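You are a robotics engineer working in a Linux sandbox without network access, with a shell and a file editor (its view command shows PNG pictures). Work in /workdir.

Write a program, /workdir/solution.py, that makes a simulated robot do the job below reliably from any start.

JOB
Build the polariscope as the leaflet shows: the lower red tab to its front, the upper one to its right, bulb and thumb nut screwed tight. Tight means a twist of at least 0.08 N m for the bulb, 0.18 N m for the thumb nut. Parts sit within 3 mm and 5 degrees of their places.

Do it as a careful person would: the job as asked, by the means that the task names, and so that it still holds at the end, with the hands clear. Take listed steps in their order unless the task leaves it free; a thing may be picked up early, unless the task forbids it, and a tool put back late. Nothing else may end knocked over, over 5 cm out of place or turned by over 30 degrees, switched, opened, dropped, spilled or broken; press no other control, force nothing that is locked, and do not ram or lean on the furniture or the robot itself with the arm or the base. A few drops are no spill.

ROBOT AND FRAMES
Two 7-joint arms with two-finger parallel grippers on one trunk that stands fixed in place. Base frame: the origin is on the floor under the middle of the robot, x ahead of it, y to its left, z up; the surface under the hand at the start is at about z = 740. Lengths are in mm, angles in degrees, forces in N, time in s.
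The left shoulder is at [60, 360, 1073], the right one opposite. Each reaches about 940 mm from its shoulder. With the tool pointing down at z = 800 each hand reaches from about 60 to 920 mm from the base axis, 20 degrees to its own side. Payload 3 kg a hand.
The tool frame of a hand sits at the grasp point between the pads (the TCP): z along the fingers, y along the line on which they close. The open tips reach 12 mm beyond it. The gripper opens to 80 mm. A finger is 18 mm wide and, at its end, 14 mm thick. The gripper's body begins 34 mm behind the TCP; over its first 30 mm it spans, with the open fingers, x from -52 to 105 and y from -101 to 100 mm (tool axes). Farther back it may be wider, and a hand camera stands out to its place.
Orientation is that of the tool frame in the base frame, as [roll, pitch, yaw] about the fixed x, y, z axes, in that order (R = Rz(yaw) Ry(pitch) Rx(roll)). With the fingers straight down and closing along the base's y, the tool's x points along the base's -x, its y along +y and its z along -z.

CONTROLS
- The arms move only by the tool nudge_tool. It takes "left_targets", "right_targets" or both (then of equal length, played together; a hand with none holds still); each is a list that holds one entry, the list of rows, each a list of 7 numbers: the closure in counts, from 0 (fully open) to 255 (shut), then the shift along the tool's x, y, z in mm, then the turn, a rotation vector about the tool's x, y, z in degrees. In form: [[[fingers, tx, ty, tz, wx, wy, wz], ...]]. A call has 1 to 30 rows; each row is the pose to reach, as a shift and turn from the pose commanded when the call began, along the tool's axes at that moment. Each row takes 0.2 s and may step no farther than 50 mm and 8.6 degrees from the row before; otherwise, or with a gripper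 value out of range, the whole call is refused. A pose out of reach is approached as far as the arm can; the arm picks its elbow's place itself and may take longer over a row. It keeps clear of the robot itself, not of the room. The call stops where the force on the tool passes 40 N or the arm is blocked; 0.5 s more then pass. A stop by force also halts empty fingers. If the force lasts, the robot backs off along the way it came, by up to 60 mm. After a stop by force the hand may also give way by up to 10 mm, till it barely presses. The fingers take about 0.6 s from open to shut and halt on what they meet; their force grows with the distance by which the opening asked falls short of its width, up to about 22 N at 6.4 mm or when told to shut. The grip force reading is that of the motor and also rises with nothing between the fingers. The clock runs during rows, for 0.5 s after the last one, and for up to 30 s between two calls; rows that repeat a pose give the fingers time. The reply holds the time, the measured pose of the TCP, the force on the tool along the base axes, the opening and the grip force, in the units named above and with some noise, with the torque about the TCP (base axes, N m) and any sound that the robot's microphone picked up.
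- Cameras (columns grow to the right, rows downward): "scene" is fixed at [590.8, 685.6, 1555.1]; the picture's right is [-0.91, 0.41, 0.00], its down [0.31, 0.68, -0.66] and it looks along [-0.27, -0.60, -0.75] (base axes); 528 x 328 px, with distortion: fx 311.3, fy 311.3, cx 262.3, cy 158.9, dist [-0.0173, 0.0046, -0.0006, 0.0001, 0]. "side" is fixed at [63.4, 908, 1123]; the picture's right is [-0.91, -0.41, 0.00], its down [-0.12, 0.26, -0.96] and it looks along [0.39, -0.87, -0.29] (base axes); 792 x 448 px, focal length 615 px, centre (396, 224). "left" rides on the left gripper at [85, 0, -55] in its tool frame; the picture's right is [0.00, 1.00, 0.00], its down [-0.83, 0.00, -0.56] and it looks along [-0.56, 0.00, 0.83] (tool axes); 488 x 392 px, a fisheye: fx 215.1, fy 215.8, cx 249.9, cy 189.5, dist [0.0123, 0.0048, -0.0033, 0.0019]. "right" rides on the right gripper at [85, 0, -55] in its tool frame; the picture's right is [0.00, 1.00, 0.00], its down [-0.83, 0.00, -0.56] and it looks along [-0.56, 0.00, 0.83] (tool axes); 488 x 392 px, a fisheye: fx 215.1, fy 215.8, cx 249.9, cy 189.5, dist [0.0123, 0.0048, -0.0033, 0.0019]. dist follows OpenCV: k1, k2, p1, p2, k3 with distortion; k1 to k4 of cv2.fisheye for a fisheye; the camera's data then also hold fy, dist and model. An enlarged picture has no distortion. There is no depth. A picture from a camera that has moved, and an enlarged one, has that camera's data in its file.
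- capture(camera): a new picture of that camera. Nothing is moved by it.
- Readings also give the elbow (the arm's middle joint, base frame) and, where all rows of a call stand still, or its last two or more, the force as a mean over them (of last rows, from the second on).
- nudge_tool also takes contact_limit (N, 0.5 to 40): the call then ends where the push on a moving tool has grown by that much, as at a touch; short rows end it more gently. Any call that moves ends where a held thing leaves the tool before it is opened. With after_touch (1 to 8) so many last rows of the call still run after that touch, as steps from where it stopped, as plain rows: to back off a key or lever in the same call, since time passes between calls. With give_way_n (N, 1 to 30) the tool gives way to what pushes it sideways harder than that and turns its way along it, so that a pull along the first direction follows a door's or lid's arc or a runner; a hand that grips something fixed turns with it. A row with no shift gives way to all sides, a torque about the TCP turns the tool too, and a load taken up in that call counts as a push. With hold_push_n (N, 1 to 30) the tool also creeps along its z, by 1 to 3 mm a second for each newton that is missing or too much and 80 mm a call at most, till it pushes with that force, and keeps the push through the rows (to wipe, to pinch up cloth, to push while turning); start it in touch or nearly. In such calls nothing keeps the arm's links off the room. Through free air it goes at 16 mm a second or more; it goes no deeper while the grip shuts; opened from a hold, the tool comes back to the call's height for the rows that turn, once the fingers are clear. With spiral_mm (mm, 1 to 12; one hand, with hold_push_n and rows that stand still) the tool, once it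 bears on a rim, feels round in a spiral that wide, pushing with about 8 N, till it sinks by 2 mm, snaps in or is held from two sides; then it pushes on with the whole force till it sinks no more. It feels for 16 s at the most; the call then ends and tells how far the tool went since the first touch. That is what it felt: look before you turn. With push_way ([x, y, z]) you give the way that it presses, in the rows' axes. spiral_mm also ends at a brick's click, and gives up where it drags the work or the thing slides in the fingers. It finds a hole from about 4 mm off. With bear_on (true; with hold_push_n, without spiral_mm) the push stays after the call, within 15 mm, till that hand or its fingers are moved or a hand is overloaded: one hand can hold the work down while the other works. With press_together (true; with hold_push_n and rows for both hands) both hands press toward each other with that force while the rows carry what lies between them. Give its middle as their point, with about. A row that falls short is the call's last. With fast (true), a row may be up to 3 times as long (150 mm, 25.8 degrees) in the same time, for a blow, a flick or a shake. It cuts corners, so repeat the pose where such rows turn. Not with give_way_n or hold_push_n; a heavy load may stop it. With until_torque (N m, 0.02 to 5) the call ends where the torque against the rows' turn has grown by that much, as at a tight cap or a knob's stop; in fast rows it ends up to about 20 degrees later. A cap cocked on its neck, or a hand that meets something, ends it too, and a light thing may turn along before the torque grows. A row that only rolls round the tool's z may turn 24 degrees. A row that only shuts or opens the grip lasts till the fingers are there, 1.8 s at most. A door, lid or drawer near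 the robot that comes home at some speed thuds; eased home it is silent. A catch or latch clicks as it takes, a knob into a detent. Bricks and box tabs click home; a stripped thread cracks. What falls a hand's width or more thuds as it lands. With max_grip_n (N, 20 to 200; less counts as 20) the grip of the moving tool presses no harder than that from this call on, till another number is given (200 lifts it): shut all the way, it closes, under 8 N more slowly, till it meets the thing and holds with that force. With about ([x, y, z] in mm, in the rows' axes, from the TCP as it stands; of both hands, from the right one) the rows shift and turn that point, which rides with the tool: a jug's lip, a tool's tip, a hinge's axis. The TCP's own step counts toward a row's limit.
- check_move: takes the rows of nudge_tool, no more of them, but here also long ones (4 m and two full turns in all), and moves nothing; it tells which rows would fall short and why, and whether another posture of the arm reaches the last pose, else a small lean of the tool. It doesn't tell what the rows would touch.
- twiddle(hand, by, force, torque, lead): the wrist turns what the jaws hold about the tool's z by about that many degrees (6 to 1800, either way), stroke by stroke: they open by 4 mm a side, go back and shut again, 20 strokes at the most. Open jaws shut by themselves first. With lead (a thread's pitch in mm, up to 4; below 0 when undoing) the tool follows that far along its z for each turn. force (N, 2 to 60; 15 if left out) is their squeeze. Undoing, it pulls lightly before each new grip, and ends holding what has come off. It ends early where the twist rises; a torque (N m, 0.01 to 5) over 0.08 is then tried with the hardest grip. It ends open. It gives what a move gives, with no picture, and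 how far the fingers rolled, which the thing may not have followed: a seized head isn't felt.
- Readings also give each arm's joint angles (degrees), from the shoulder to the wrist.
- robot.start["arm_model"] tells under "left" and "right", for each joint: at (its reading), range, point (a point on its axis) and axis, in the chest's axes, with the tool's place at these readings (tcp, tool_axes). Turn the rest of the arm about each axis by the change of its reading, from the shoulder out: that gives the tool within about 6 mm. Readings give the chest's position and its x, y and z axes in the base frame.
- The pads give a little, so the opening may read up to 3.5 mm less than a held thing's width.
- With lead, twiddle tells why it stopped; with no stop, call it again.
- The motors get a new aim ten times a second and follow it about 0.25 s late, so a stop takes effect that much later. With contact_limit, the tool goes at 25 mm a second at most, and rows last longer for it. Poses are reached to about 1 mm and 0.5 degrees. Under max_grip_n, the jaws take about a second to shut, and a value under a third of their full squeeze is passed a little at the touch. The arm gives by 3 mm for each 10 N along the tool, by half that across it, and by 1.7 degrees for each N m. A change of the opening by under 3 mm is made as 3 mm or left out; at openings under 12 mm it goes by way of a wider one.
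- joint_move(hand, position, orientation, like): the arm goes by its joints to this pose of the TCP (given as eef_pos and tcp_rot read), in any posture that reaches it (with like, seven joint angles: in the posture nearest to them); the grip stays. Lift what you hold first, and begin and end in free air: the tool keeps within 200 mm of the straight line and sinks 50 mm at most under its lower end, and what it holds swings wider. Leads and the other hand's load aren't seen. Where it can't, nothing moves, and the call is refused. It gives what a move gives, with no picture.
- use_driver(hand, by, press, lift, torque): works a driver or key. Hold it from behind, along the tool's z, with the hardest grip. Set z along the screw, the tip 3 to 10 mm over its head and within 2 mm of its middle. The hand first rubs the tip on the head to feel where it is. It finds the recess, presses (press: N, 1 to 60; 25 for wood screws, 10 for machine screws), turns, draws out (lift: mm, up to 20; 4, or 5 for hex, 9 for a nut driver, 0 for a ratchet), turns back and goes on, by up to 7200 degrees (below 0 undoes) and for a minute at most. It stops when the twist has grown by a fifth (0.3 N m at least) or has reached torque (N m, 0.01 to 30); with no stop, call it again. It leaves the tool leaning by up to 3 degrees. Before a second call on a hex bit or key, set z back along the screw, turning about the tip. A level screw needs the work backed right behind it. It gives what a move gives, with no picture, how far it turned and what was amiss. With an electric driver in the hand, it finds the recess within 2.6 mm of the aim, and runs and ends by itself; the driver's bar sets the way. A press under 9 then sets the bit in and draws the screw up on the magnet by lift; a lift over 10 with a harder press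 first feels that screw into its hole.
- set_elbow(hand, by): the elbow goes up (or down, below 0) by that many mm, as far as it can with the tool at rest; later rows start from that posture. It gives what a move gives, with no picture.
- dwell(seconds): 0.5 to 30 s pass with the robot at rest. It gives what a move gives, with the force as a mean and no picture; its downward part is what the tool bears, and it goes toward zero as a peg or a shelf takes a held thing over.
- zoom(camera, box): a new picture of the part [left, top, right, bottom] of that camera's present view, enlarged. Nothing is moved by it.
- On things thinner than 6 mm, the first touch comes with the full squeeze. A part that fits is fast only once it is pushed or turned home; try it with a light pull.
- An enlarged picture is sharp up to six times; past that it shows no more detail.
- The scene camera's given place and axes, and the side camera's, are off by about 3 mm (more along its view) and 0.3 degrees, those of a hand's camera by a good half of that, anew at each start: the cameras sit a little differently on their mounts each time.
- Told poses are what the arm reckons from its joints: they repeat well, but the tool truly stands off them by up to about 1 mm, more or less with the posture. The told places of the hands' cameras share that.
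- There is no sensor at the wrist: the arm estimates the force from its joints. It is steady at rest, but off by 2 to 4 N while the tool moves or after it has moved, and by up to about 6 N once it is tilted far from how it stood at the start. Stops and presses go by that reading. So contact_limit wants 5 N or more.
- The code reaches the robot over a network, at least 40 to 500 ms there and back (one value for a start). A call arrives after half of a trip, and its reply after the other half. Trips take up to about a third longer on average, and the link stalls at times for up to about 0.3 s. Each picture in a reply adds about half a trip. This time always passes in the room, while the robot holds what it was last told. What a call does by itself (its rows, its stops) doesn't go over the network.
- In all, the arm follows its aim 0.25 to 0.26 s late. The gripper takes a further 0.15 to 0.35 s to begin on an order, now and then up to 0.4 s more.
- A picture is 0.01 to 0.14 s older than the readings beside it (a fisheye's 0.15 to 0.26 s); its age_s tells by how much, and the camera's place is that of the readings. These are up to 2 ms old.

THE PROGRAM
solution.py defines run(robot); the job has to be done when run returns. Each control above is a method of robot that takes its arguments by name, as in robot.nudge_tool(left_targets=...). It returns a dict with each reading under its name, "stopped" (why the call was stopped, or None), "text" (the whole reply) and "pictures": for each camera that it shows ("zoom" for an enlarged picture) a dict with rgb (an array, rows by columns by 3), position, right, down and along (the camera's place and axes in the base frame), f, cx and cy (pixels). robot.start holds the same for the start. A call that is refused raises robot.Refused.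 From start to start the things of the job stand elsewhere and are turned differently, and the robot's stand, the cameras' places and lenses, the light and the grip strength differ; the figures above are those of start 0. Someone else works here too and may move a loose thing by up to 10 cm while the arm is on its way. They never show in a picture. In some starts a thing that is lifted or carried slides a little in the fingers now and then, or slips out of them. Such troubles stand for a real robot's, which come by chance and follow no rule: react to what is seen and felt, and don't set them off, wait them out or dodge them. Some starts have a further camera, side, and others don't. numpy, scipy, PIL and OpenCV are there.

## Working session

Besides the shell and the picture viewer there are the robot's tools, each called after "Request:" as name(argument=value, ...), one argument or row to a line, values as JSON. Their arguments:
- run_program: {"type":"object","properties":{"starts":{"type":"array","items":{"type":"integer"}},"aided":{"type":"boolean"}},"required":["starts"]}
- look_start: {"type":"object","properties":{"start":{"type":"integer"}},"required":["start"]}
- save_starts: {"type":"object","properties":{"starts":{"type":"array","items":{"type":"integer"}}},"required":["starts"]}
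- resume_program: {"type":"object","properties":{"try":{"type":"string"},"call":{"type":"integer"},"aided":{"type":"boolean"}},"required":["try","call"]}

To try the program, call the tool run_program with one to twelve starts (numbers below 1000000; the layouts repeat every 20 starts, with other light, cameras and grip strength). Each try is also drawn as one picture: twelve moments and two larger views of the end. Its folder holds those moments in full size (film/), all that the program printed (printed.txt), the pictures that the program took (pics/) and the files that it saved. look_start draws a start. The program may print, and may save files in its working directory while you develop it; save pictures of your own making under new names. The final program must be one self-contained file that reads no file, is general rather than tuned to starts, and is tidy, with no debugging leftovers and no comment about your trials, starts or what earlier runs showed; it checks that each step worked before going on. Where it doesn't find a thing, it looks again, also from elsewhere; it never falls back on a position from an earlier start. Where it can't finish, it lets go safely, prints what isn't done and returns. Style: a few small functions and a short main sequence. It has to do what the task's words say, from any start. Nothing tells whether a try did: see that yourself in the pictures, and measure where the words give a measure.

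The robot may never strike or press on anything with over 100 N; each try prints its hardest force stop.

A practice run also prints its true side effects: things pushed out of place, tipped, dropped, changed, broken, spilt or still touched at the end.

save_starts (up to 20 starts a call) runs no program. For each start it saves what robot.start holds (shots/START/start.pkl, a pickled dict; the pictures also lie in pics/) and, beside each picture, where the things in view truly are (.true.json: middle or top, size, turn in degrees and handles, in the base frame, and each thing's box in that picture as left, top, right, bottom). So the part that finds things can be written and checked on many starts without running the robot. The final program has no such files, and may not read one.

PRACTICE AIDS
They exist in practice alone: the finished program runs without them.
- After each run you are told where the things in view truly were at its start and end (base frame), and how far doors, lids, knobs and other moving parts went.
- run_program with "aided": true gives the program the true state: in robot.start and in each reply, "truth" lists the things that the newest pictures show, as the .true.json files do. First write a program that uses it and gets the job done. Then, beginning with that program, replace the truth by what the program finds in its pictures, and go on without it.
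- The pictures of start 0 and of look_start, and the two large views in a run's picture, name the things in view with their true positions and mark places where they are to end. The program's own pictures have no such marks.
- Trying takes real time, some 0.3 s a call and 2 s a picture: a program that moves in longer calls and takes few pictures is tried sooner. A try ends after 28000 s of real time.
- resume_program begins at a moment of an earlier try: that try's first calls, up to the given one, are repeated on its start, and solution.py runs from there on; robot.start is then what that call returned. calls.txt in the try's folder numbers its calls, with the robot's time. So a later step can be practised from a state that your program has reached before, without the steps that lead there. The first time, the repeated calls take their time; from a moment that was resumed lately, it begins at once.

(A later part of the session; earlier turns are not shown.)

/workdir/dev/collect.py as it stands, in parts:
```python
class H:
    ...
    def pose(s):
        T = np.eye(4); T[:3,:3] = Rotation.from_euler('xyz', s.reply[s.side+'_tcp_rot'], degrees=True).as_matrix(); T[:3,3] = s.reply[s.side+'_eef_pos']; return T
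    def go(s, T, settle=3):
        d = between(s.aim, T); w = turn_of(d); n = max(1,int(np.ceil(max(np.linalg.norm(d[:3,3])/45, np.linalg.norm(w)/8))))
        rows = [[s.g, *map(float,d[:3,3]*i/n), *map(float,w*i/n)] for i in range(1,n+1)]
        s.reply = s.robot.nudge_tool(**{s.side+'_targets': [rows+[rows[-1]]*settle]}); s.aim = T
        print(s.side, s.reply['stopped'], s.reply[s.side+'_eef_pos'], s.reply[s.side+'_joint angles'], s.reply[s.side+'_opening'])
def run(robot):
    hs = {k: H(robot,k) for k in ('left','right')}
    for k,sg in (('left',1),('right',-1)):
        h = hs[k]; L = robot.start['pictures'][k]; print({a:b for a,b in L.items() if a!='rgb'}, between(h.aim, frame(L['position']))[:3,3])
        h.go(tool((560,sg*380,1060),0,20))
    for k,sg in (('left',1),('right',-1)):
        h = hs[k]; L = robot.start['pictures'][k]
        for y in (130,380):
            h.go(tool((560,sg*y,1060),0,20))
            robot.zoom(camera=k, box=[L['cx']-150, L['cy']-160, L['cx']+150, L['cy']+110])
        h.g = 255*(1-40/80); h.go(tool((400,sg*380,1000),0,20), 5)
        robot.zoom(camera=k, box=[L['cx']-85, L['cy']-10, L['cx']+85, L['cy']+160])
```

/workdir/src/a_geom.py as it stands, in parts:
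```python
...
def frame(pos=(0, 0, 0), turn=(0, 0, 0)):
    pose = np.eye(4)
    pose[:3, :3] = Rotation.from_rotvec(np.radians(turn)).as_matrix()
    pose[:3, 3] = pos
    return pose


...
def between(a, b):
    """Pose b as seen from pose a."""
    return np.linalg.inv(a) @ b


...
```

Request:
run_program(
  starts=[0],
  aided=true,
)

```text
start 0: the program ran to its end; ended at 27 s after 18 calls; force stops 0; side effects: none; picture: runs/013_start0/film.png
truly, at the start (base frame, mm): lamp housing middle [310.0, 74.0, 771.0], turned 14.0 degrees; diffuser ring middle [471.0, 254.0, 749.0], turned 77.0 degrees; polarising filter middle [549.0, 109.0, 749.0], turned 47.0 degrees; stage ring middle [358.0, 214.0, 746.0], turned -137.0 degrees; conoscope rod middle [516.0, -331.0, 779.0], turned -80.0 degrees; square column middle [495.0, -208.0, 833.0], turned -80.0 degrees; filter arm middle [459.0, 405.0, 753.0], turned -2.0 degrees; polarising filter middle [283.0, -36.0, 749.0], turned -179.0 degrees; magnifier ring middle [328.0, -325.0, 746.0], turned 165.0 degrees; bulb middle [399.0, -134.0, 753.0], turned 98.0 degrees; thumb nut middle [272.0, -220.0, 748.0], turned 24.0 degrees; parts rack middle [506.0, -272.0, 750.0], turned -80.0 degrees; leaflet middle [735.0, 9.0, 873.0], turned -89.0 degrees; polariscope base middle [470.0, -30.0, 775.0], turned -90.0 degrees; sample bag middle [792.0, 365.0, 750.0], turned -96.0 degrees
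truly, at the end (base frame, mm): lamp housing middle [310.0, 74.0, 771.0], turned 14.0 degrees; diffuser ring middle [471.0, 254.0, 749.0], turned 77.0 degrees; polarising filter middle [549.0, 109.0, 749.0], turned 47.0 degrees; stage ring middle [358.0, 214.0, 746.0], turned -137.0 degrees; conoscope rod middle [516.0, -331.0, 779.0], turned -80.0 degrees; square column middle [495.0, -208.0, 833.0], turned -80.0 degrees; filter arm middle [459.0, 405.0, 753.0], turned -2.0 degrees; polarising filter middle [283.0, -36.0, 749.0], turned -179.0 degrees; magnifier ring middle [328.0, -325.0, 746.0], turned 165.0 degrees; bulb middle [399.0, -134.0, 753.0], turned 98.0 degrees; thumb nut middle [272.0, -220.0, 748.0], turned 24.0 degrees; parts rack middle [506.0, -272.0, 750.0], turned -80.0 degrees; leaflet middle [735.0, 9.0, 873.0], turned -89.0 degrees; polariscope base middle [470.0, -30.0, 775.0], turned -90.0 degrees; sample bag middle [792.0, 365.0, 750.0], turned -96.0 degrees
(500, 300, 1040) 0 0 pose-aim [-0.2  0.  -0.4] mount [ 85.    0.2 -53.7] base diff [-0.   0.2 -1.3] rot [-26.82 -26.74  87.02] zoomreply ['stopped', 'text', '7.67 times; it has an f, cx and cy of its own', 'truth', 'pictures']
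(500, 300, 1040) 0 0 pose-aim [-0.2  0.1 -0.4] mount [ 85.    0.1 -53.7] base diff [-0.   0.1 -1.3] rot [-26.82 -26.75  87.02] zoomreply ['stopped', 'text', '7.67 times; it has an f, cx and cy of its own', 'truth', 'pictures']
(500, 300, 1040) 90 0 pose-aim [-0.1  0.1 -0.4] mount [ 84.89  -0.05 -53.75] base diff [ 0.05  0.1  -1.25] rot [-26.78 -26.81  86.99] zoomreply ['stopped', 'text', '7.67 times; it has an f, cx and cy of its own', 'truth', 'pictures']
(500, 300, 1040) 0 20 pose-aim [0.3 0.3 0.6] mount [ 84.95   0.01 -53.35] base diff [-0.52  0.01 -1.57] rot [-26.81 -26.87  87.04] zoomreply ['stopped', 'text', '7.67 times; it has an f, cx and cy of its own', 'truth', 'pictures']
(500, 300, 1040) -80 0 pose-aim [ 0.3 -0.2  0.5] mount [ 84.97  -0.22 -53.6 ] base diff [-0.21 -0.06 -1.4 ] rot [-26.81 -26.79  87.04] zoomreply ['stopped', 'text', '7.67 times; it has an f, cx and cy of its own', 'truth', 'pictures']
(600, 100, 1040) 0 0 pose-aim [-0.1  0.4 -0.1] mount [ 85.11   0.05 -53.85] base diff [-0.1   0.05 -1.15] rot [-26.78 -26.75  87.04] zoomreply ['stopped', 'text', '7.67 times; it has an f, cx and cy of its own', 'truth', 'pictures']
(400, 400, 1000) 0 0 pose-aim [-0.3  0.1 -0.3] mount [ 85.31   0.04 -53.55] base diff [-0.3   0.05 -1.45] rot [-26.77 -26.79  87.04] zoomreply ['stopped', 'text', '7.67 times; it has an f, cx and cy of its own', 'truth', 'pictures']
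(400, 400, 1000) 0 0 pose-aim [-0.3  0.1 -0.4] mount [ 85.31   0.04 -53.65] base diff [-0.3   0.05 -1.35] rot [-26.78 -26.78  87.04] zoomreply ['stopped', 'text', '7.67 times; it has an f, cx and cy of its own', 'truth', 'pictures']
(500, 300, 1040) 0 0 pose-aim [-0.1  0.1  0. ] mount [ 85.21  -0.06 -53.75] base diff [-0.2  -0.05 -1.25] rot [-26.77 -26.77  87.04] zoomreply ['stopped', 'text', '7.67 times; it has an f, cx and cy of its own', 'truth', 'pictures']
```

```bash
cd /workdir; python3 - <<'E'
s=open('dev/collect.py').read()
s=s.replace('560','580').replace("; print({a:b for a,b in L.items() if a!='rgb'}, between(h.aim, frame(L['position']))[:3,3])","")
s=s.replace("        print(s.side, s.reply['stopped'], s.reply[s.side+'_eef_pos'], s.reply[s.side+'_joint angles'], s.reply[s.side+'_opening'])\n","")
s=s.replace("robot.zoom(camera=k, box=[L['cx']-150, L['cy']-160, L['cx']+150, L['cy']+110])","shot(robot,h,[L['cx']-150, L['cy']-172, L['cx']+150, L['cy']+128],'survey')")
s=s.replace("robot.zoom(camera=k, box=[L['cx']-85, L['cy']-10, L['cx']+85, L['cy']+160])","shot(robot,h,[L['cx']-70, L['cy']+10, L['cx']+70, L['cy']+150],'fingers')")
s+='''    pickle.dump(LOG,open('log.pkl','wb'))
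import pickle
LOG=[]
def shot(robot,h,box,tag):
    r=robot.zoom(camera=h.side,box=box); LOG.append(dict(tag=tag,side=h.side,pic=dict(r['pictures']['zoom']),tool=h.pose(),opening=h.reply[h.side+'_opening'],truth=r.get('truth')))
'''
open('dev/collect.py','w').write(s)
E
cat src/a_geom.py dev/collect.py > solution.py
```

```text
(no output)
```

Request:
run_program(
  starts=[20,21,2,3,4,5,6,7,8,9],
  aided=true,
)

```text
start 20: the program ran to its end; ended at 20 s after 14 calls; force stops 0; side effects: none; picture: runs/014_start20/film.png
truly, at the start (base frame, mm): lamp housing middle [310.0, 74.0, 771.0], turned 14.0 degrees; diffuser ring middle [471.0, 254.0, 749.0], turned 77.0 degrees; polarising filter middle [549.0, 109.0, 749.0], turned 47.0 degrees; stage ring middle [358.0, 214.0, 746.0], turned -137.0 degrees; conoscope rod middle [516.0, -331.0, 779.0], turned -80.0 degrees; square column middle [495.0, -208.0, 833.0], turned -80.0 degrees; filter arm middle [459.0, 405.0, 753.0], turned -2.0 degrees; polarising filter middle [283.0, -36.0, 749.0], turned -179.0 degrees; magnifier ring middle [328.0, -325.0, 746.0], turned 165.0 degrees; bulb middle [399.0, -134.0, 753.0], turned 98.0 degrees; thumb nut middle [272.0, -220.0, 748.0], turned 24.0 degrees; parts rack middle [506.0, -272.0, 750.0], turned -80.0 degrees; leaflet middle [735.0, 9.0, 873.0], turned -89.0 degrees; polariscope base middle [470.0, -30.0, 775.0], turned -90.0 degrees; sample bag middle [792.0, 365.0, 750.0], turned -96.0 degrees; sample bag middle [800.0, 490.0, 750.0], turned -83.0 degrees
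truly, at the end (base frame, mm): lamp housing middle [310.0, 74.0, 771.0], turned 14.0 degrees; diffuser ring middle [471.0, 254.0, 749.0], turned 77.0 degrees; polarising filter middle [549.0, 109.0, 749.0], turned 47.0 degrees; stage ring middle [358.0, 214.0, 746.0], turned -137.0 degrees; conoscope rod middle [516.0, -331.0, 779.0], turned -80.0 degrees; square column middle [495.0, -208.0, 833.0], turned -80.0 degrees; filter arm middle [459.0, 405.0, 753.0], turned -2.0 degrees; polarising filter middle [283.0, -36.0, 749.0], turned -179.0 degrees; magnifier ring middle [328.0, -325.0, 746.0], turned 165.0 degrees; bulb middle [399.0, -134.0, 753.0], turned 98.0 degrees; thumb nut middle [272.0, -220.0, 748.0], turned 24.0 degrees; parts rack middle [506.0, -272.0, 750.0], turned -80.0 degrees; polariscope base middle [470.0, -30.0, 775.0], turned -90.0 degrees

start 21: the program ran to its end; ended at 19 s after 14 calls; force stops 0; side effects: none; picture: runs/014_start21/film.png
truly, at the start (base frame, mm): lamp housing middle [507.0, 83.0, 771.0], turned -178.0 degrees; diffuser ring middle [633.0, 203.0, 749.0], turned 134.0 degrees; polarising filter middle [391.0, 125.0, 749.0], turned -14.0 degrees; stage ring middle [289.0, 95.0, 746.0], turned -126.0 degrees; conoscope rod middle [524.0, -345.0, 779.0], turned -98.0 degrees; square column middle [541.0, -221.0, 833.0], turned -98.0 degrees; filter arm middle [408.0, 295.0, 753.0], turned -109.0 degrees; polarising filter middle [326.0, -212.0, 749.0], turned -4.0 degrees; magnifier ring middle [293.0, -23.0, 746.0], turned -103.0 degrees; bulb middle [440.0, -168.0, 753.0], turned 116.0 degrees; thumb nut middle [414.0, -250.0, 748.0], turned -125.0 degrees; parts rack middle [532.0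, -285.0, 750.0], turned -98.0 degrees; leaflet middle [710.0, -149.0, 873.0], turned -94.0 degrees; sample bag middle [792.0, 365.0, 750.0], turned -96.0 degrees; polariscope base middle [470.0, -30.0, 775.0], turned -90.0 degrees
truly, at the end (base frame, mm): lamp housing middle [507.0, 83.0, 771.0], turned -178.0 degrees; diffuser ring middle [633.0, 203.0, 749.0], turned 134.0 degrees; polarising filter middle [391.0, 125.0, 749.0], turned -14.0 degrees; stage ring middle [289.0, 95.0, 746.0], turned -126.0 degrees; conoscope rod middle [524.0, -345.0, 779.0], turned -98.0 degrees; square column middle [541.0, -221.0, 833.0], turned -98.0 degrees; filter arm middle [408.0, 295.0, 753.0], turned -109.0 degrees; polarising filter middle [326.0, -212.0, 749.0], turned -4.0 degrees; magnifier ring middle [293.0, -23.0, 746.0], turned -103.0 degrees; bulb middle [440.0, -168.0, 753.0], turned 116.0 degrees; thumb nut middle [414.0, -250.0, 748.0], turned -125.0 degrees; parts rack middle [532.0, -285.0, 750.0], turned -98.0 degrees; leaflet middle [710.0, -149.0, 873.0], turned -94.0 degrees; polariscope base middle [470.0, -30.0, 775.0], turned -90.0 degrees

start 2: the program ran to its end; ended at 22 s after 14 calls; force stops 0; side effects: none; picture: runs/014_start2/film.png
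truly, at the start (base frame, mm): lamp housing middle [653.0, 8.0, 771.0], turned -174.0 degrees; diffuser ring middle [435.0, 276.0, 749.0], turned 65.0 degrees; polarising filter middle [594.0, 299.0, 749.0], turned 65.0 degrees; stage ring middle [613.0, 126.0, 746.0], turned 96.0 degrees; conoscope rod middle [624.0, -289.0, 779.0], turned -87.0 degrees; square column middle [617.0, -164.0, 833.0], turned -87.0 degrees; filter arm middle [620.0, 403.0, 753.0], turned -78.0 degrees; polarising filter middle [363.0, 109.0, 749.0], turned -82.0 degrees; magnifier ring middle [352.0, -27.0, 746.0], turned 84.0 degrees; bulb middle [452.0, -143.0, 753.0], turned -101.0 degrees; thumb nut middle [549.0, -268.0, 748.0], turned -155.0 degrees; parts rack middle [620.0, -229.0, 750.0], turned -87.0 degrees; polariscope base middle [520.0, -30.0, 775.0], turned -90.0 degrees; leaflet middle [811.0, -63.0, 873.0], turned -93.0 degrees; sample bag middle [842.0, 365.0, 750.0], turned -96.0 degrees
truly, at the end (base frame, mm): lamp housing middle [653.0, 8.0, 771.0], turned -174.0 degrees; diffuser ring middle [435.0, 276.0, 749.0], turned 65.0 degrees; polarising filter middle [594.0, 299.0, 749.0], turned 65.0 degrees; stage ring middle [613.0, 126.0, 746.0], turned 96.0 degrees; conoscope rod middle [624.0, -289.0, 779.0], turned -87.0 degrees; square column middle [617.0, -164.0, 833.0], turned -87.0 degrees; filter arm middle [620.0, 403.0, 753.0], turned -78.0 degrees; polarising filter middle [363.0, 109.0, 749.0], turned -82.0 degrees; magnifier ring middle [352.0, -27.0, 746.0], turned 84.0 degrees; bulb middle [452.0, -143.0, 753.0], turned -101.0 degrees; thumb nut middle [549.0, -268.0, 748.0], turned -155.0 degrees; parts rack middle [620.0, -229.0, 750.0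], turned -87.0 degrees; polariscope base middle [520.0, -30.0, 775.0], turned -90.0 degrees

start 3: the program ran to its end; ended at 22 s after 14 calls; force stops 0; side effects: none; picture: runs/014_start3/film.png
truly, at the start (base frame, mm): lamp housing middle [712.0, 78.0, 771.0], turned -90.0 degrees; diffuser ring middle [686.0, 216.0, 749.0], turned -24.0 degrees; polarising filter middle [644.0, -10.0, 749.0], turned 173.0 degrees; stage ring middle [443.0, 200.0, 746.0], turned 118.0 degrees; conoscope rod middle [596.0, -425.0, 779.0], turned -74.0 degrees; square column middle [560.0, -305.0, 833.0], turned -74.0 degrees; filter arm middle [342.0, 196.0, 753.0], turned -160.0 degrees; polarising filter middle [539.0, 30.0, 749.0], turned -58.0 degrees; magnifier ring middle [397.0, -419.0, 746.0], turned 168.0 degrees; bulb middle [579.0, -368.0, 772.0], turned -74.0 degrees; thumb nut middle [458.0, -492.0, 748.0], turned -70.0 degrees; polariscope base middle [520.0, -130.0, 775.0], turned -90.0 degrees; parts rack middle [579.0, -368.0, 750.0], turned -74.0 degrees; leaflet middle [799.0, -219.0, 873.0], turned -89.0 degrees; sample bag middle [842.0, 265.0, 750.0], turned -96.0 degrees
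truly, at the end (base frame, mm): lamp housing middle [712.0, 78.0, 771.0], turned -90.0 degrees; diffuser ring middle [686.0, 216.0, 749.0], turned -24.0 degrees; polarising filter middle [644.0, -10.0, 749.0], turned 173.0 degrees; stage ring middle [443.0, 200.0, 746.0], turned 118.0 degrees; conoscope rod middle [596.0, -425.0, 779.0], turned -74.0 degrees; square column middle [560.0, -305.0, 833.0], turned -74.0 degrees; filter arm middle [342.0, 196.0, 753.0], turned -160.0 degrees; polarising filter middle [539.0, 30.0, 749.0], turned -58.0 degrees; magnifier ring middle [397.0, -419.0, 746.0], turned 168.0 degrees; bulb middle [579.0, -368.0, 772.0], turned -74.0 degrees; thumb nut middle [458.0, -492.0, 748.0], turned -70.0 degrees; parts rack middle [579.0, -368.0, 750.0], turned -74.0 degrees; polariscope base middle [520.0, -130.0, 775.0], turned -90.0 degrees

start 4: the program ran to its end; ended at 24 s after 14 calls; force stops 0; side effects: none; picture: runs/014_start4/film.png
truly, at the start (base frame, mm): lamp housing middle [476.0, -46.0, 771.0], turned 176.0 degrees; diffuser ring middle [418.0, 226.0, 749.0], turned -155.0 degrees; polarising filter middle [508.0, 70.0, 749.0], turned 87.0 degrees; stage ring middle [610.0, 89.0, 746.0], turned -4.0 degrees; conoscope rod middle [647.0, -331.0, 779.0], turned -73.0 degrees; square column middle [609.0, -212.0, 833.0], turned -73.0 degrees; filter arm middle [629.0, 235.0, 753.0], turned -47.0 degrees; polarising filter middle [479.0, -134.0, 749.0], turned -86.0 degrees; magnifier ring middle [678.0, -474.0, 746.0], turned -129.0 degrees; bulb middle [629.0, -274.0, 772.0], turned -73.0 degrees; thumb nut middle [573.0, -500.0, 748.0], turned -2.0 degrees; parts rack middle [629.0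, -274.0, 750.0], turned -73.0 degrees; polariscope base middle [620.0, -80.0, 775.0], turned -90.0 degrees
truly, at the end (base frame, mm): lamp housing middle [476.0, -46.0, 771.0], turned 176.0 degrees; diffuser ring middle [418.0, 226.0, 749.0], turned -155.0 degrees; polarising filter middle [508.0, 70.0, 749.0], turned 87.0 degrees; stage ring middle [610.0, 89.0, 746.0], turned -4.0 degrees; conoscope rod middle [647.0, -331.0, 779.0], turned -73.0 degrees; square column middle [609.0, -212.0, 833.0], turned -73.0 degrees; filter arm middle [629.0, 235.0, 753.0], turned -47.0 degrees; polarising filter middle [479.0, -134.0, 749.0], turned -86.0 degrees; magnifier ring middle [678.0, -474.0, 746.0], turned -129.0 degrees; bulb middle [629.0, -274.0, 772.0], turned -73.0 degrees; thumb nut middle [573.0, -500.0, 748.0], turned -2.0 degrees; parts rack middle [629.0, -274.0, 750.0], turned -73.0 degrees; polariscope base middle [620.0, -80.0, 775.0], turned -90.0 degrees

start 5: the program ran to its end; ended at 21 s after 14 calls; force stops 0; side effects: none; picture: runs/014_start5/film.png
truly, at the start (base frame, mm): lamp housing middle [713.0, 253.0, 771.0], turned 137.0 degrees; diffuser ring middle [485.0, 263.0, 749.0], turned 115.0 degrees; polarising filter middle [540.0, 146.0, 749.0], turned 166.0 degrees; stage ring middle [405.0, 46.0, 746.0], turned -72.0 degrees; conoscope rod middle [615.0, -324.0, 779.0], turned -82.0 degrees; square column middle [597.0, -201.0, 833.0], turned -82.0 degrees; filter arm middle [625.0, 428.0, 753.0], turned 119.0 degrees; polarising filter middle [367.0, -137.0, 749.0], turned -114.0 degrees; magnifier ring middle [425.0, -389.0, 746.0], turned -61.0 degrees; bulb middle [637.0, -126.0, 753.0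], turned 25.0 degrees; thumb nut middle [422.0, -294.0, 748.0], turned 14.0 degrees; parts rack middle [606.0, -265.0, 750.0], turned -82.0 degrees; polariscope base middle [570.0, -30.0, 775.0], turned -90.0 degrees
truly, at the end (base frame, mm): lamp housing middle [713.0, 253.0, 771.0], turned 137.0 degrees; diffuser ring middle [485.0, 263.0, 749.0], turned 115.0 degrees; polarising filter middle [540.0, 146.0, 749.0], turned 166.0 degrees; stage ring middle [405.0, 46.0, 746.0], turned -72.0 degrees; conoscope rod middle [615.0, -324.0, 779.0], turned -82.0 degrees; square column middle [597.0, -201.0, 833.0], turned -82.0 degrees; filter arm middle [625.0, 428.0, 753.0], turned 119.0 degrees; polarising filter middle [367.0, -137.0, 749.0], turned -114.0 degrees; magnifier ring middle [425.0, -389.0, 746.0], turned -61.0 degrees; bulb middle [637.0, -126.0, 753.0], turned 25.0 degrees; thumb nut middle [422.0, -294.0, 748.0], turned 14.0 degrees; parts rack middle [606.0, -265.0, 750.0], turned -82.0 degrees

start 6: the program ran to its end; ended at 25 s after 14 calls; force stops 0; side effects: none; picture: runs/014_start6/film.png
truly, at the start (base frame, mm): lamp housing middle [660.0, 167.0, 771.0], turned -17.0 degrees; diffuser ring middle [669.0, 259.0, 749.0], turned -161.0 degrees; polarising filter middle [508.0, 163.0, 749.0], turned -108.0 degrees; stage ring middle [550.0, 306.0, 746.0], turned -87.0 degrees; conoscope rod middle [601.0, -224.0, 779.0], turned -103.0 degrees; square column middle [629.0, -102.0, 833.0], turned -103.0 degrees; filter arm middle [701.0, 360.0, 753.0], turned 74.0 degrees; polarising filter middle [417.0, -39.0, 749.0], turned -141.0 degrees; magnifier ring middle [734.0, -253.0, 746.0], turned -28.0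 degrees; bulb middle [614.0, -165.0, 772.0], turned -103.0 degrees; thumb nut middle [483.0, -360.0, 748.0], turned 137.0 degrees; parts rack middle [614.0, -165.0, 750.0], turned -103.0 degrees; polariscope base middle [620.0, 20.0, 775.0], turned -90.0 degrees; leaflet middle [856.0, 67.0, 873.0], turned -90.0 degrees
truly, at the end (base frame, mm): lamp housing middle [660.0, 167.0, 771.0], turned -17.0 degrees; diffuser ring middle [669.0, 259.0, 749.0], turned -161.0 degrees; polarising filter middle [508.0, 163.0, 749.0], turned -108.0 degrees; stage ring middle [550.0, 306.0, 746.0], turned -87.0 degrees; conoscope rod middle [601.0, -224.0, 779.0], turned -103.0 degrees; square column middle [629.0, -102.0, 833.0], turned -103.0 degrees; filter arm middle [701.0, 360.0, 753.0], turned 74.0 degrees; polarising filter middle [417.0, -39.0, 749.0], turned -141.0 degrees; magnifier ring middle [734.0, -253.0, 746.0], turned -28.0 degrees; bulb middle [614.0, -165.0, 772.0], turned -103.0 degrees; thumb nut middle [483.0, -360.0, 748.0], turned 137.0 degrees; parts rack middle [614.0, -165.0, 750.0], turned -103.0 degrees

start 7: the program ran to its end; ended at 20 s after 14 calls; force stops 0; side effects: none; picture: runs/014_start7/film.png
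truly, at the start (base frame, mm): lamp housing middle [439.0, -50.0, 771.0], turned -48.0 degrees; diffuser ring middle [679.0, 177.0, 749.0], turned 159.0 degrees; polarising filter middle [447.0, 180.0, 749.0], turned -164.0 degrees; stage ring middle [438.0, 356.0, 746.0], turned -101.0 degrees; conoscope rod middle [698.0, -267.0, 779.0], turned -79.0 degrees; square column middle [675.0, -144.0, 833.0], turned -79.0 degrees; filter arm middle [659.0, 454.0, 753.0], turned 58.0 degrees; polarising filter middle [516.0, -191.0, 749.0], turned 142.0 degrees; magnifier ring middle [675.0, -401.0, 746.0], turned 43.0 degrees; bulb middle [687.0, -208.0, 772.0], turned -79.0 degrees; thumb nut middle [512.0, -354.0, 748.0], turned 1.0 degrees; parts rack middle [687.0, -208.0, 750.0], turned -79.0 degrees; polariscope base middle [620.0, 20.0, 775.0], turned -90.0 degrees; leaflet middle [879.0, 6.0, 873.0], turned -84.0 degrees
truly, at the end (base frame, mm): lamp housing middle [439.0, -50.0, 771.0], turned -48.0 degrees; diffuser ring middle [679.0, 177.0, 749.0], turned 159.0 degrees; polarising filter middle [447.0, 180.0, 749.0], turned -164.0 degrees; stage ring middle [438.0, 356.0, 746.0], turned -101.0 degrees; conoscope rod middle [698.0, -267.0, 779.0], turned -79.0 degrees; square column middle [675.0, -144.0, 833.0], turned -79.0 degrees; filter arm middle [659.0, 454.0, 753.0], turned 58.0 degrees; polarising filter middle [516.0, -191.0, 749.0], turned 142.0 degrees; magnifier ring middle [675.0, -401.0, 746.0], turned 43.0 degrees; bulb middle [687.0, -208.0, 772.0], turned -79.0 degrees; thumb nut middle [512.0, -354.0, 748.0], turned 1.0 degrees; parts rack middle [687.0, -208.0, 750.0], turned -79.0 degrees

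start 8: the program ran to its end; ended at 20 s after 14 calls; force stops 0; side effects: none; picture: runs/014_start8/film.png
truly, at the start (base frame, mm): lamp housing middle [614.0, 248.0, 771.0], turned -109.0 degrees; diffuser ring middle [371.0, 107.0, 749.0], turned 4.0 degrees; polarising filter middle [518.0, 201.0, 749.0], turned 9.0 degrees; stage ring middle [641.0, 139.0, 746.0], turned 91.0 degrees; conoscope rod middle [600.0, -275.0, 779.0], turned -90.0 degrees; square column middle [600.0, -150.0, 833.0], turned -90.0 degrees; filter arm middle [404.0, 313.0, 753.0], turned -104.0 degrees; polarising filter middle [607.0, -392.0, 749.0], turned 162.0 degrees; magnifier ring middle [405.0, -360.0, 746.0], turned 151.0 degrees; bulb middle [519.0, -123.0, 753.0], turned -137.0 degrees; thumb nut middle [485.0, -240.0, 748.0], turned 78.0 degrees; parts rack middle [600.0, -215.0, 750.0], turned -90.0 degrees; polariscope base middle [570.0, 20.0, 775.0], turned -90.0 degrees; leaflet middle [817.0, 8.0, 873.0], turned -83.0 degrees; wipe box middle [910.0, -500.0, 770.0], turned -94.0 degrees
truly, at the end (base frame, mm): lamp housing middle [614.0, 248.0, 771.0], turned -109.0 degrees; diffuser ring middle [371.0, 107.0, 749.0], turned 4.0 degrees; polarising filter middle [518.0, 201.0, 749.0], turned 9.0 degrees; stage ring middle [641.0, 139.0, 746.0], turned 91.0 degrees; conoscope rod middle [600.0, -275.0, 779.0], turned -90.0 degrees; square column middle [600.0, -150.0, 833.0], turned -90.0 degrees; filter arm middle [404.0, 313.0, 753.0], turned -104.0 degrees; polarising filter middle [607.0, -392.0, 749.0], turned 162.0 degrees; magnifier ring middle [405.0, -360.0, 746.0], turned 151.0 degrees; bulb middle [519.0, -123.0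, 753.0], turned -137.0 degrees; thumb nut middle [485.0, -240.0, 748.0], turned 78.0 degrees; parts rack middle [600.0, -215.0, 750.0], turned -90.0 degrees

start 9: the program ran to its end; ended at 22 s after 14 calls; force stops 0; side effects: none; picture: runs/014_start9/film.png
truly, at the start (base frame, mm): lamp housing middle [648.0, 297.0, 771.0], turned 130.0 degrees; diffuser ring middle [385.0, 283.0, 749.0], turned 68.0 degrees; polarising filter middle [379.0, 42.0, 749.0], turned -59.0 degrees; stage ring middle [506.0, 100.0, 746.0], turned 32.0 degrees; conoscope rod middle [530.0, -271.0, 779.0], turned -66.0 degrees; square column middle [479.0, -157.0, 833.0], turned -66.0 degrees; filter arm middle [527.0, 308.0, 753.0], turned 164.0 degrees; polarising filter middle [346.0, -59.0, 749.0], turned 175.0 degrees; magnifier ring middle [630.0, -318.0, 746.0], turned -39.0 degrees; bulb middle [505.0, -216.0, 772.0], turned -66.0 degrees; thumb nut middle [434.0, -440.0, 748.0], turned 176.0 degrees; polariscope base middle [520.0, -30.0, 775.0], turned -90.0 degrees; leaflet middle [748.0, -28.0, 873.0], turned -88.0 degrees; parts rack middle [505.0, -216.0, 750.0], turned -66.0 degrees
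truly, at the end (base frame, mm): lamp housing middle [648.0, 297.0, 771.0], turned 130.0 degrees; diffuser ring middle [385.0, 283.0, 749.0], turned 68.0 degrees; polarising filter middle [379.0, 42.0, 749.0], turned -59.0 degrees; stage ring middle [506.0, 100.0, 746.0], turned 32.0 degrees; conoscope rod middle [530.0, -271.0, 779.0], turned -66.0 degrees; square column middle [479.0, -157.0, 833.0], turned -66.0 degrees; filter arm middle [527.0, 308.0, 753.0], turned 164.0 degrees; polarising filter middle [346.0, -59.0, 749.0], turned 175.0 degrees; magnifier ring middle [630.0, -318.0, 746.0], turned -39.0 degrees; bulb middle [505.0, -216.0, 772.0], turned -66.0 degrees; thumb nut middle [434.0, -440.0, 748.0], turned 176.0 degrees; parts rack middle [505.0, -216.0, 750.0], turned -66.0 degrees; polariscope base middle [520.0, -30.0, 775.0], turned -90.0 degrees
```

Request:
run_program(
  starts=[10,11,12,13,14,15,16,17,18,19],
  aided=true,
)

```text
start 10: the program ran to its end; ended at 22 s after 14 calls; force stops 0; side effects: none; picture: runs/015_start10/film.png
truly, at the start (base frame, mm): lamp housing middle [549.0, 49.0, 771.0], turned 33.0 degrees; diffuser ring middle [477.0, 195.0, 749.0], turned -11.0 degrees; polarising filter middle [350.0, -26.0, 749.0], turned 43.0 degrees; stage ring middle [313.0, 197.0, 746.0], turned 91.0 degrees; conoscope rod middle [549.0, -372.0, 779.0], turned -91.0 degrees; square column middle [552.0, -247.0, 833.0], turned -91.0 degrees; filter arm middle [540.0, 309.0, 753.0], turned 83.0 degrees; polarising filter middle [416.0, -201.0, 749.0], turned 161.0 degrees; magnifier ring middle [353.0, -383.0, 746.0], turned 12.0 degrees; bulb middle [543.0, -191.0, 753.0], turned -94.0 degrees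; thumb nut middle [439.0, -398.0, 748.0], turned -34.0 degrees; parts rack middle [550.0, -312.0, 750.0], turned -91.0 degrees; polariscope base middle [520.0, -80.0, 775.0], turned -90.0 degrees
truly, at the end (base frame, mm): lamp housing middle [549.0, 49.0, 771.0], turned 33.0 degrees; diffuser ring middle [477.0, 195.0, 749.0], turned -11.0 degrees; polarising filter middle [350.0, -26.0, 749.0], turned 43.0 degrees; stage ring middle [313.0, 197.0, 746.0], turned 91.0 degrees; conoscope rod middle [549.0, -372.0, 779.0], turned -91.0 degrees; square column middle [552.0, -247.0, 833.0], turned -91.0 degrees; filter arm middle [540.0, 309.0, 753.0], turned 83.0 degrees; polarising filter middle [416.0, -201.0, 749.0], turned 161.0 degrees; magnifier ring middle [353.0, -383.0, 746.0], turned 12.0 degrees; bulb middle [543.0, -191.0, 753.0], turned -94.0 degrees; thumb nut middle [439.0, -398.0, 748.0], turned -34.0 degrees; parts rack middle [550.0, -312.0, 750.0], turned -91.0 degrees; polariscope base middle [520.0, -80.0, 775.0], turned -90.0 degrees

start 11: the program ran to its end; ended at 20 s after 14 calls; force stops 0; side effects: none; picture: runs/015_start11/film.png
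truly, at the start (base frame, mm): lamp housing middle [507.0, 212.0, 771.0], turned -117.0 degrees; diffuser ring middle [592.0, 95.0, 749.0], turned 68.0 degrees; polarising filter middle [340.0, 94.0, 749.0], turned 8.0 degrees; stage ring middle [398.0, 225.0, 746.0], turned 48.0 degrees; conoscope rod middle [613.0, -346.0, 779.0], turned -84.0 degrees; square column middle [600.0, -222.0, 833.0], turned -84.0 degrees; filter arm middle [646.0, 216.0, 753.0], turned 94.0 degrees; polarising filter middle [503.0, -366.0, 749.0], turned 81.0 degrees; magnifier ring middle [321.0, -206.0, 746.0], turned 135.0 degrees; bulb middle [537.0, -150.0, 753.0], turned -93.0 degrees; thumb nut middle [438.0, -217.0, 748.0], turned 109.0 degrees; parts rack middle [607.0, -286.0, 750.0], turned -84.0 degrees; polariscope base middle [520.0, -30.0, 775.0], turned -90.0 degrees; leaflet middle [788.0, -148.0, 873.0], turned -83.0 degrees
truly, at the end (base frame, mm): lamp housing middle [507.0, 212.0, 771.0], turned -117.0 degrees; diffuser ring middle [592.0, 95.0, 749.0], turned 68.0 degrees; polarising filter middle [340.0, 94.0, 749.0], turned 8.0 degrees; stage ring middle [398.0, 225.0, 746.0], turned 48.0 degrees; conoscope rod middle [613.0, -346.0, 779.0], turned -84.0 degrees; square column middle [600.0, -222.0, 833.0], turned -84.0 degrees; filter arm middle [646.0, 216.0, 753.0], turned 94.0 degrees; polarising filter middle [503.0, -366.0, 749.0], turned 81.0 degrees; magnifier ring middle [321.0, -206.0, 746.0], turned 135.0 degrees; bulb middle [537.0, -150.0, 753.0], turned -93.0 degrees; thumb nut middle [438.0, -217.0, 748.0], turned 109.0 degrees; parts rack middle [607.0, -286.0, 750.0], turned -84.0 degrees; polariscope base middle [520.0, -30.0, 775.0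], turned -90.0 degrees

start 12: the program ran to its end; ended at 20 s after 14 calls; force stops 0; side effects: none; picture: runs/015_start12/film.png
truly, at the start (base frame, mm): lamp housing middle [639.0, 162.0, 771.0], turned -110.0 degrees; diffuser ring middle [665.0, 273.0, 749.0], turned -95.0 degrees; polarising filter middle [530.0, 158.0, 749.0], turned -133.0 degrees; stage ring middle [390.0, 215.0, 746.0], turned 171.0 degrees; conoscope rod middle [579.0, -214.0, 779.0], turned -94.0 degrees; square column middle [588.0, -90.0, 833.0], turned -94.0 degrees; filter arm middle [536.0, 322.0, 753.0], turned 135.0 degrees; polarising filter middle [757.0, -196.0, 749.0], turned 169.0 degrees; magnifier ring middle [489.0, -387.0, 746.0], turned -180.0 degrees; bulb middle [583.0, -154.0, 772.0], turned -94.0 degrees; thumb nut middle [520.0, -291.0, 748.0], turned 112.0 degrees; polariscope base middle [570.0, 20.0, 775.0], turned -90.0 degrees; parts rack middle [583.0, -154.0, 750.0], turned -94.0 degrees; leaflet middle [849.0, 85.0, 873.0], turned -84.0 degrees
truly, at the end (base frame, mm): lamp housing middle [639.0, 162.0, 771.0], turned -110.0 degrees; diffuser ring middle [665.0, 273.0, 749.0], turned -95.0 degrees; polarising filter middle [530.0, 158.0, 749.0], turned -133.0 degrees; stage ring middle [390.0, 215.0, 746.0], turned 171.0 degrees; conoscope rod middle [579.0, -214.0, 779.0], turned -94.0 degrees; square column middle [588.0, -90.0, 833.0], turned -94.0 degrees; filter arm middle [536.0, 322.0, 753.0], turned 135.0 degrees; polarising filter middle [757.0, -196.0, 749.0], turned 169.0 degrees; magnifier ring middle [489.0, -387.0, 746.0], turned -180.0 degrees; bulb middle [583.0, -154.0, 772.0], turned -94.0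 degrees; thumb nut middle [520.0, -291.0, 748.0], turned 112.0 degrees; parts rack middle [583.0, -154.0, 750.0], turned -94.0 degrees

start 13: the program ran to its end; ended at 21 s after 14 calls; force stops 0; side effects: none; picture: runs/015_start13/film.png
truly, at the start (base frame, mm): lamp housing middle [466.0, 97.0, 771.0], turned -32.0 degrees; diffuser ring middle [375.0, 206.0, 749.0], turned -10.0 degrees; polarising filter middle [425.0, -59.0, 749.0], turned -88.0 degrees; stage ring middle [590.0, 100.0, 746.0], turned -125.0 degrees; conoscope rod middle [653.0, -295.0, 779.0], turned -80.0 degrees; square column middle [631.0, -172.0, 833.0], turned -80.0 degrees; filter arm middle [628.0, 274.0, 753.0], turned 127.0 degrees; polarising filter middle [381.0, -399.0, 749.0], turned 154.0 degrees; magnifier ring middle [492.0, -256.0, 746.0], turned -128.0 degrees; bulb middle [642.0, -236.0, 772.0], turned -80.0 degrees; thumb nut middle [628.0, -421.0, 748.0], turned -38.0 degrees; parts rack middle [642.0, -236.0, 750.0], turned -80.0 degrees; polariscope base middle [570.0, -30.0, 775.0], turned -90.0 degrees; leaflet middle [843.0, -93.0, 873.0], turned -94.0 degrees
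truly, at the end (base frame, mm): lamp housing middle [466.0, 97.0, 771.0], turned -32.0 degrees; diffuser ring middle [375.0, 206.0, 749.0], turned -10.0 degrees; polarising filter middle [425.0, -59.0, 749.0], turned -88.0 degrees; stage ring middle [590.0, 100.0, 746.0], turned -125.0 degrees; conoscope rod middle [653.0, -295.0, 779.0], turned -80.0 degrees; square column middle [631.0, -172.0, 833.0], turned -80.0 degrees; filter arm middle [628.0, 274.0, 753.0], turned 127.0 degrees; polarising filter middle [381.0, -399.0, 749.0], turned 154.0 degrees; magnifier ring middle [492.0, -256.0, 746.0], turned -128.0 degrees; bulb middle [642.0, -236.0, 772.0], turned -80.0 degrees; thumb nut middle [628.0, -421.0, 748.0], turned -38.0 degrees; parts rack middle [642.0, -236.0, 750.0], turned -80.0 degrees

start 14: the program ran to its end; ended at 23 s after 14 calls; force stops 0; side effects: none; picture: runs/015_start14/film.png
truly, at the start (base frame, mm): lamp housing middle [590.0, 262.0, 771.0], turned -131.0 degrees; diffuser ring middle [492.0, 271.0, 749.0], turned 50.0 degrees; polarising filter middle [391.0, -18.0, 749.0], turned 176.0 degrees; stage ring middle [619.0, 162.0, 746.0], turned -160.0 degrees; conoscope rod middle [632.0, -352.0, 779.0], turned -92.0 degrees; square column middle [637.0, -227.0, 833.0], turned -92.0 degrees; filter arm middle [601.0, 45.0, 753.0], turned -95.0 degrees; polarising filter middle [673.0, -462.0, 749.0], turned -13.0 degrees; magnifier ring middle [486.0, -226.0, 746.0], turned -151.0 degrees; bulb middle [648.0, -183.0, 753.0], turned 89.0 degrees; thumb nut middle [557.0, -423.0, 748.0], turned -121.0 degrees; parts rack middle [634.0, -292.0, 750.0], turned -92.0 degrees; polariscope base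 middle [570.0, -80.0, 775.0], turned -90.0 degrees
truly, at the end (base frame, mm): lamp housing middle [590.0, 262.0, 771.0], turned -131.0 degrees; diffuser ring middle [492.0, 271.0, 749.0], turned 50.0 degrees; polarising filter middle [391.0, -18.0, 749.0], turned 176.0 degrees; stage ring middle [619.0, 162.0, 746.0], turned -160.0 degrees; conoscope rod middle [632.0, -352.0, 779.0], turned -92.0 degrees; square column middle [637.0, -227.0, 833.0], turned -92.0 degrees; filter arm middle [601.0, 45.0, 753.0], turned -95.0 degrees; polarising filter middle [673.0, -462.0, 749.0], turned -13.0 degrees; magnifier ring middle [486.0, -226.0, 746.0], turned -151.0 degrees; bulb middle [648.0, -183.0, 753.0], turned 89.0 degrees; thumb nut middle [557.0, -423.0, 748.0], turned -121.0 degrees; parts rack middle [634.0, -292.0, 750.0], turned -92.0 degrees; polariscope base middle [570.0, -80.0, 775.0], turned -90.0 degrees

start 15: the program ran to its end; ended at 22 s after 14 calls; force stops 0; side effects: none; picture: runs/015_start15/film.png
truly, at the start (base frame, mm): lamp housing middle [516.0, 166.0, 771.0], turned -20.0 degrees; diffuser ring middle [525.0, 273.0, 749.0], turned 29.0 degrees; polarising filter middle [322.0, 75.0, 749.0], turned -24.0 degrees; stage ring middle [326.0, 234.0, 746.0], turned 162.0 degrees; conoscope rod middle [514.0, -271.0, 779.0], turned -95.0 degrees; square column middle [525.0, -147.0, 833.0], turned -95.0 degrees; filter arm middle [400.0, 395.0, 753.0], turned -173.0 degrees; polarising filter middle [300.0, -319.0, 749.0], turned 179.0 degrees; magnifier ring middle [546.0, -409.0, 746.0], turned 127.0 degrees; bulb middle [451.0, -88.0, 753.0], turned 105.0 degrees; thumb nut middle [295.0, -93.0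, 748.0], turned -136.0 degrees; parts rack middle [520.0, -211.0, 750.0], turned -95.0 degrees; leaflet middle [721.0, 68.0, 873.0], turned -86.0 degrees; polariscope base middle [470.0, 20.0, 775.0], turned -90.0 degrees; sample bag middle [792.0, 415.0, 750.0], turned -96.0 degrees
truly, at the end (base frame, mm): lamp housing middle [516.0, 166.0, 771.0], turned -20.0 degrees; diffuser ring middle [525.0, 273.0, 749.0], turned 29.0 degrees; polarising filter middle [322.0, 75.0, 749.0], turned -24.0 degrees; stage ring middle [326.0, 234.0, 746.0], turned 162.0 degrees; conoscope rod middle [514.0, -271.0, 779.0], turned -95.0 degrees; square column middle [525.0, -147.0, 833.0], turned -95.0 degrees; filter arm middle [400.0, 395.0, 753.0], turned -173.0 degrees; polarising filter middle [300.0, -319.0, 749.0], turned 179.0 degrees; magnifier ring middle [546.0, -409.0, 746.0], turned 127.0 degrees; bulb middle [451.0, -88.0, 753.0], turned 105.0 degrees; thumb nut middle [295.0, -93.0, 748.0], turned -136.0 degrees; parts rack middle [520.0, -211.0, 750.0], turned -95.0 degrees; polariscope base middle [470.0, 20.0, 775.0], turned -90.0 degrees

start 16: the program ran to its end; ended at 20 s after 14 calls; force stops 0; side effects: none; picture: runs/015_start16/film.png
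truly, at the start (base frame, mm): lamp housing middle [570.0, 350.0, 771.0], turned -32.0 degrees; diffuser ring middle [656.0, 205.0, 749.0], turned -36.0 degrees; polarising filter middle [375.0, 69.0, 749.0], turned -88.0 degrees; stage ring middle [462.0, 143.0, 746.0], turned -84.0 degrees; conoscope rod middle [534.0, -319.0, 779.0], turned -71.0 degrees; square column middle [493.0, -201.0, 833.0], turned -71.0 degrees; filter arm middle [408.0, 328.0, 753.0], turned 70.0 degrees; polarising filter middle [347.0, -177.0, 749.0], turned 23.0 degrees; magnifier ring middle [385.0, -74.0, 746.0], turned 162.0 degrees; bulb middle [553.0, -377.0, 753.0], turned -24.0 degrees; thumb nut middle [405.0, -354.0, 748.0], turned -132.0 degrees; parts rack middle [514.0, -263.0, 750.0], turned -71.0 degrees; leaflet middle [775.0, -136.0, 873.0], turned -79.0 degrees; polariscope base middle [520.0, -30.0, 775.0], turned -90.0 degrees
truly, at the end (base frame, mm): lamp housing middle [570.0, 350.0, 771.0], turned -32.0 degrees; diffuser ring middle [656.0, 205.0, 749.0], turned -36.0 degrees; polarising filter middle [375.0, 69.0, 749.0], turned -88.0 degrees; stage ring middle [462.0, 143.0, 746.0], turned -84.0 degrees; conoscope rod middle [534.0, -319.0, 779.0], turned -71.0 degrees; square column middle [493.0, -201.0, 833.0], turned -71.0 degrees; filter arm middle [408.0, 328.0, 753.0], turned 70.0 degrees; polarising filter middle [347.0, -177.0, 749.0], turned 23.0 degrees; magnifier ring middle [385.0, -74.0, 746.0], turned 162.0 degrees; bulb middle [553.0, -377.0, 753.0], turned -24.0 degrees; thumb nut middle [405.0, -354.0, 748.0], turned -132.0 degrees; parts rack middle [514.0, -263.0, 750.0], turned -71.0 degrees; polariscope base middle [520.0, -30.0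, 775.0], turned -90.0 degrees

start 17: the program ran to its end; ended at 19 s after 14 calls; force stops 0; side effects: none; picture: runs/015_start17/film.png
truly, at the start (base frame, mm): lamp housing middle [601.0, 116.0, 771.0], turned -150.0 degrees; diffuser ring middle [471.0, 131.0, 749.0], turned 154.0 degrees; polarising filter middle [365.0, 186.0, 749.0], turned -174.0 degrees; stage ring middle [630.0, 237.0, 746.0], turned -88.0 degrees; conoscope rod middle [559.0, -300.0, 779.0], turned -82.0 degrees; square column middle [541.0, -176.0, 833.0], turned -82.0 degrees; filter arm middle [491.0, 273.0, 753.0], turned 122.0 degrees; polarising filter middle [379.0, -189.0, 749.0], turned 17.0 degrees; magnifier ring middle [374.0, -444.0, 746.0], turned -5.0 degrees; bulb middle [550.0, -241.0, 772.0], turned -82.0 degrees; thumb nut middle [470.0, -412.0, 748.0], turned -37.0 degrees; parts rack middle [550.0, -241.0, 750.0], turned -82.0 degrees; polariscope base middle [520.0, -30.0, 775.0], turned -90.0 degrees; leaflet middle [812.0, -4.0, 873.0], turned -95.0 degrees
truly, at the end (base frame, mm): lamp housing middle [601.0, 116.0, 771.0], turned -150.0 degrees; diffuser ring middle [471.0, 131.0, 749.0], turned 154.0 degrees; polarising filter middle [365.0, 186.0, 749.0], turned -174.0 degrees; stage ring middle [630.0, 237.0, 746.0], turned -88.0 degrees; conoscope rod middle [559.0, -300.0, 779.0], turned -82.0 degrees; square column middle [541.0, -176.0, 833.0], turned -82.0 degrees; filter arm middle [491.0, 273.0, 753.0], turned 122.0 degrees; polarising filter middle [379.0, -189.0, 749.0], turned 17.0 degrees; magnifier ring middle [374.0, -444.0, 746.0], turned -5.0 degrees; bulb middle [550.0, -241.0, 772.0], turned -82.0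 degrees; thumb nut middle [470.0, -412.0, 748.0], turned -37.0 degrees; parts rack middle [550.0, -241.0, 750.0], turned -82.0 degrees; polariscope base middle [520.0, -30.0, 775.0], turned -90.0 degrees

start 18: the program ran to its end; ended at 22 s after 14 calls; force stops 0; side effects: none; picture: runs/015_start18/film.png
truly, at the start (base frame, mm): lamp housing middle [558.0, 142.0, 771.0], turned -166.0 degrees; diffuser ring middle [359.0, -52.0, 749.0], turned 68.0 degrees; polarising filter middle [367.0, 103.0, 749.0], turned -92.0 degrees; stage ring middle [458.0, 285.0, 746.0], turned 150.0 degrees; conoscope rod middle [550.0, -260.0, 779.0], turned -90.0 degrees; square column middle [550.0, -135.0, 833.0], turned -90.0 degrees; filter arm middle [435.0, 427.0, 753.0], turned -7.0 degrees; polarising filter middle [673.0, -334.0, 749.0], turned -77.0 degrees; magnifier ring middle [442.0, -135.0, 746.0], turned -89.0 degrees; bulb middle [651.0, 1.0, 753.0], turned -96.0 degrees; thumb nut middle [381.0, -173.0, 748.0], turned -83.0 degrees; parts rack middle [550.0, -200.0, 750.0], turned -90.0 degrees; polariscope base middle [520.0, 20.0, 775.0], turned -90.0 degrees; leaflet middle [804.0, 2.0, 873.0], turned -94.0 degrees
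truly, at the end (base frame, mm): lamp housing middle [558.0, 142.0, 771.0], turned -166.0 degrees; diffuser ring middle [359.0, -52.0, 749.0], turned 68.0 degrees; polarising filter middle [367.0, 103.0, 749.0], turned -92.0 degrees; stage ring middle [458.0, 285.0, 746.0], turned 150.0 degrees; conoscope rod middle [550.0, -260.0, 779.0], turned -90.0 degrees; square column middle [550.0, -135.0, 833.0], turned -90.0 degrees; filter arm middle [435.0, 427.0, 753.0], turned -7.0 degrees; polarising filter middle [673.0, -334.0, 749.0], turned -77.0 degrees; magnifier ring middle [442.0, -135.0, 746.0], turned -89.0 degrees; bulb middle [651.0, 1.0, 753.0], turned -96.0 degrees; thumb nut middle [381.0, -173.0, 748.0], turned -83.0 degrees; parts rack middle [550.0, -200.0, 750.0], turned -90.0 degrees; polariscope base middle [520.0, 20.0, 775.0], turned -90.0 degrees

start 19: the program ran to its end; ended at 19 s after 14 calls; force stops 0; side effects: none; picture: runs/015_start19/film.png
truly, at the start (base frame, mm): lamp housing middle [626.0, 204.0, 771.0], turned 173.0 degrees; diffuser ring middle [615.0, 322.0, 749.0], turned 6.0 degrees; polarising filter middle [470.0, -71.0, 749.0], turned 89.0 degrees; stage ring middle [436.0, 206.0, 746.0], turned -69.0 degrees; conoscope rod middle [586.0, -227.0, 779.0], turned -91.0 degrees; square column middle [589.0, -102.0, 833.0], turned -91.0 degrees; filter arm middle [655.0, 470.0, 753.0], turned 11.0 degrees; polarising filter middle [396.0, 82.0, 749.0], turned 179.0 degrees; magnifier ring middle [423.0, -218.0, 746.0], turned -89.0 degrees; bulb middle [661.0, -105.0, 753.0], turned -23.0 degrees; thumb nut middle [519.0, -201.0, 748.0], turned -132.0 degrees; polariscope base middle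 [570.0, 70.0, 775.0], turned -90.0 degrees; parts rack middle [588.0, -167.0, 750.0], turned -91.0 degrees; leaflet middle [811.0, 58.0, 873.0], turned -90.0 degrees; sample bag middle [892.0, 465.0, 750.0], turned -96.0 degrees
truly, at the end (base frame, mm): lamp housing middle [626.0, 204.0, 771.0], turned 173.0 degrees; diffuser ring middle [615.0, 322.0, 749.0], turned 6.0 degrees; polarising filter middle [470.0, -71.0, 749.0], turned 89.0 degrees; stage ring middle [436.0, 206.0, 746.0], turned -69.0 degrees; conoscope rod middle [586.0, -227.0, 779.0], turned -91.0 degrees; square column middle [589.0, -102.0, 833.0], turned -91.0 degrees; filter arm middle [655.0, 470.0, 753.0], turned 11.0 degrees; polarising filter middle [396.0, 82.0, 749.0], turned 179.0 degrees; magnifier ring middle [423.0, -218.0, 746.0], turned -89.0 degrees; bulb middle [661.0, -105.0, 753.0], turned -23.0 degrees; thumb nut middle [519.0, -201.0, 748.0], turned -132.0 degrees; parts rack middle [588.0, -167.0, 750.0], turned -91.0 degrees; polariscope base middle [570.0, 70.0, 775.0], turned -90.0 degrees
```

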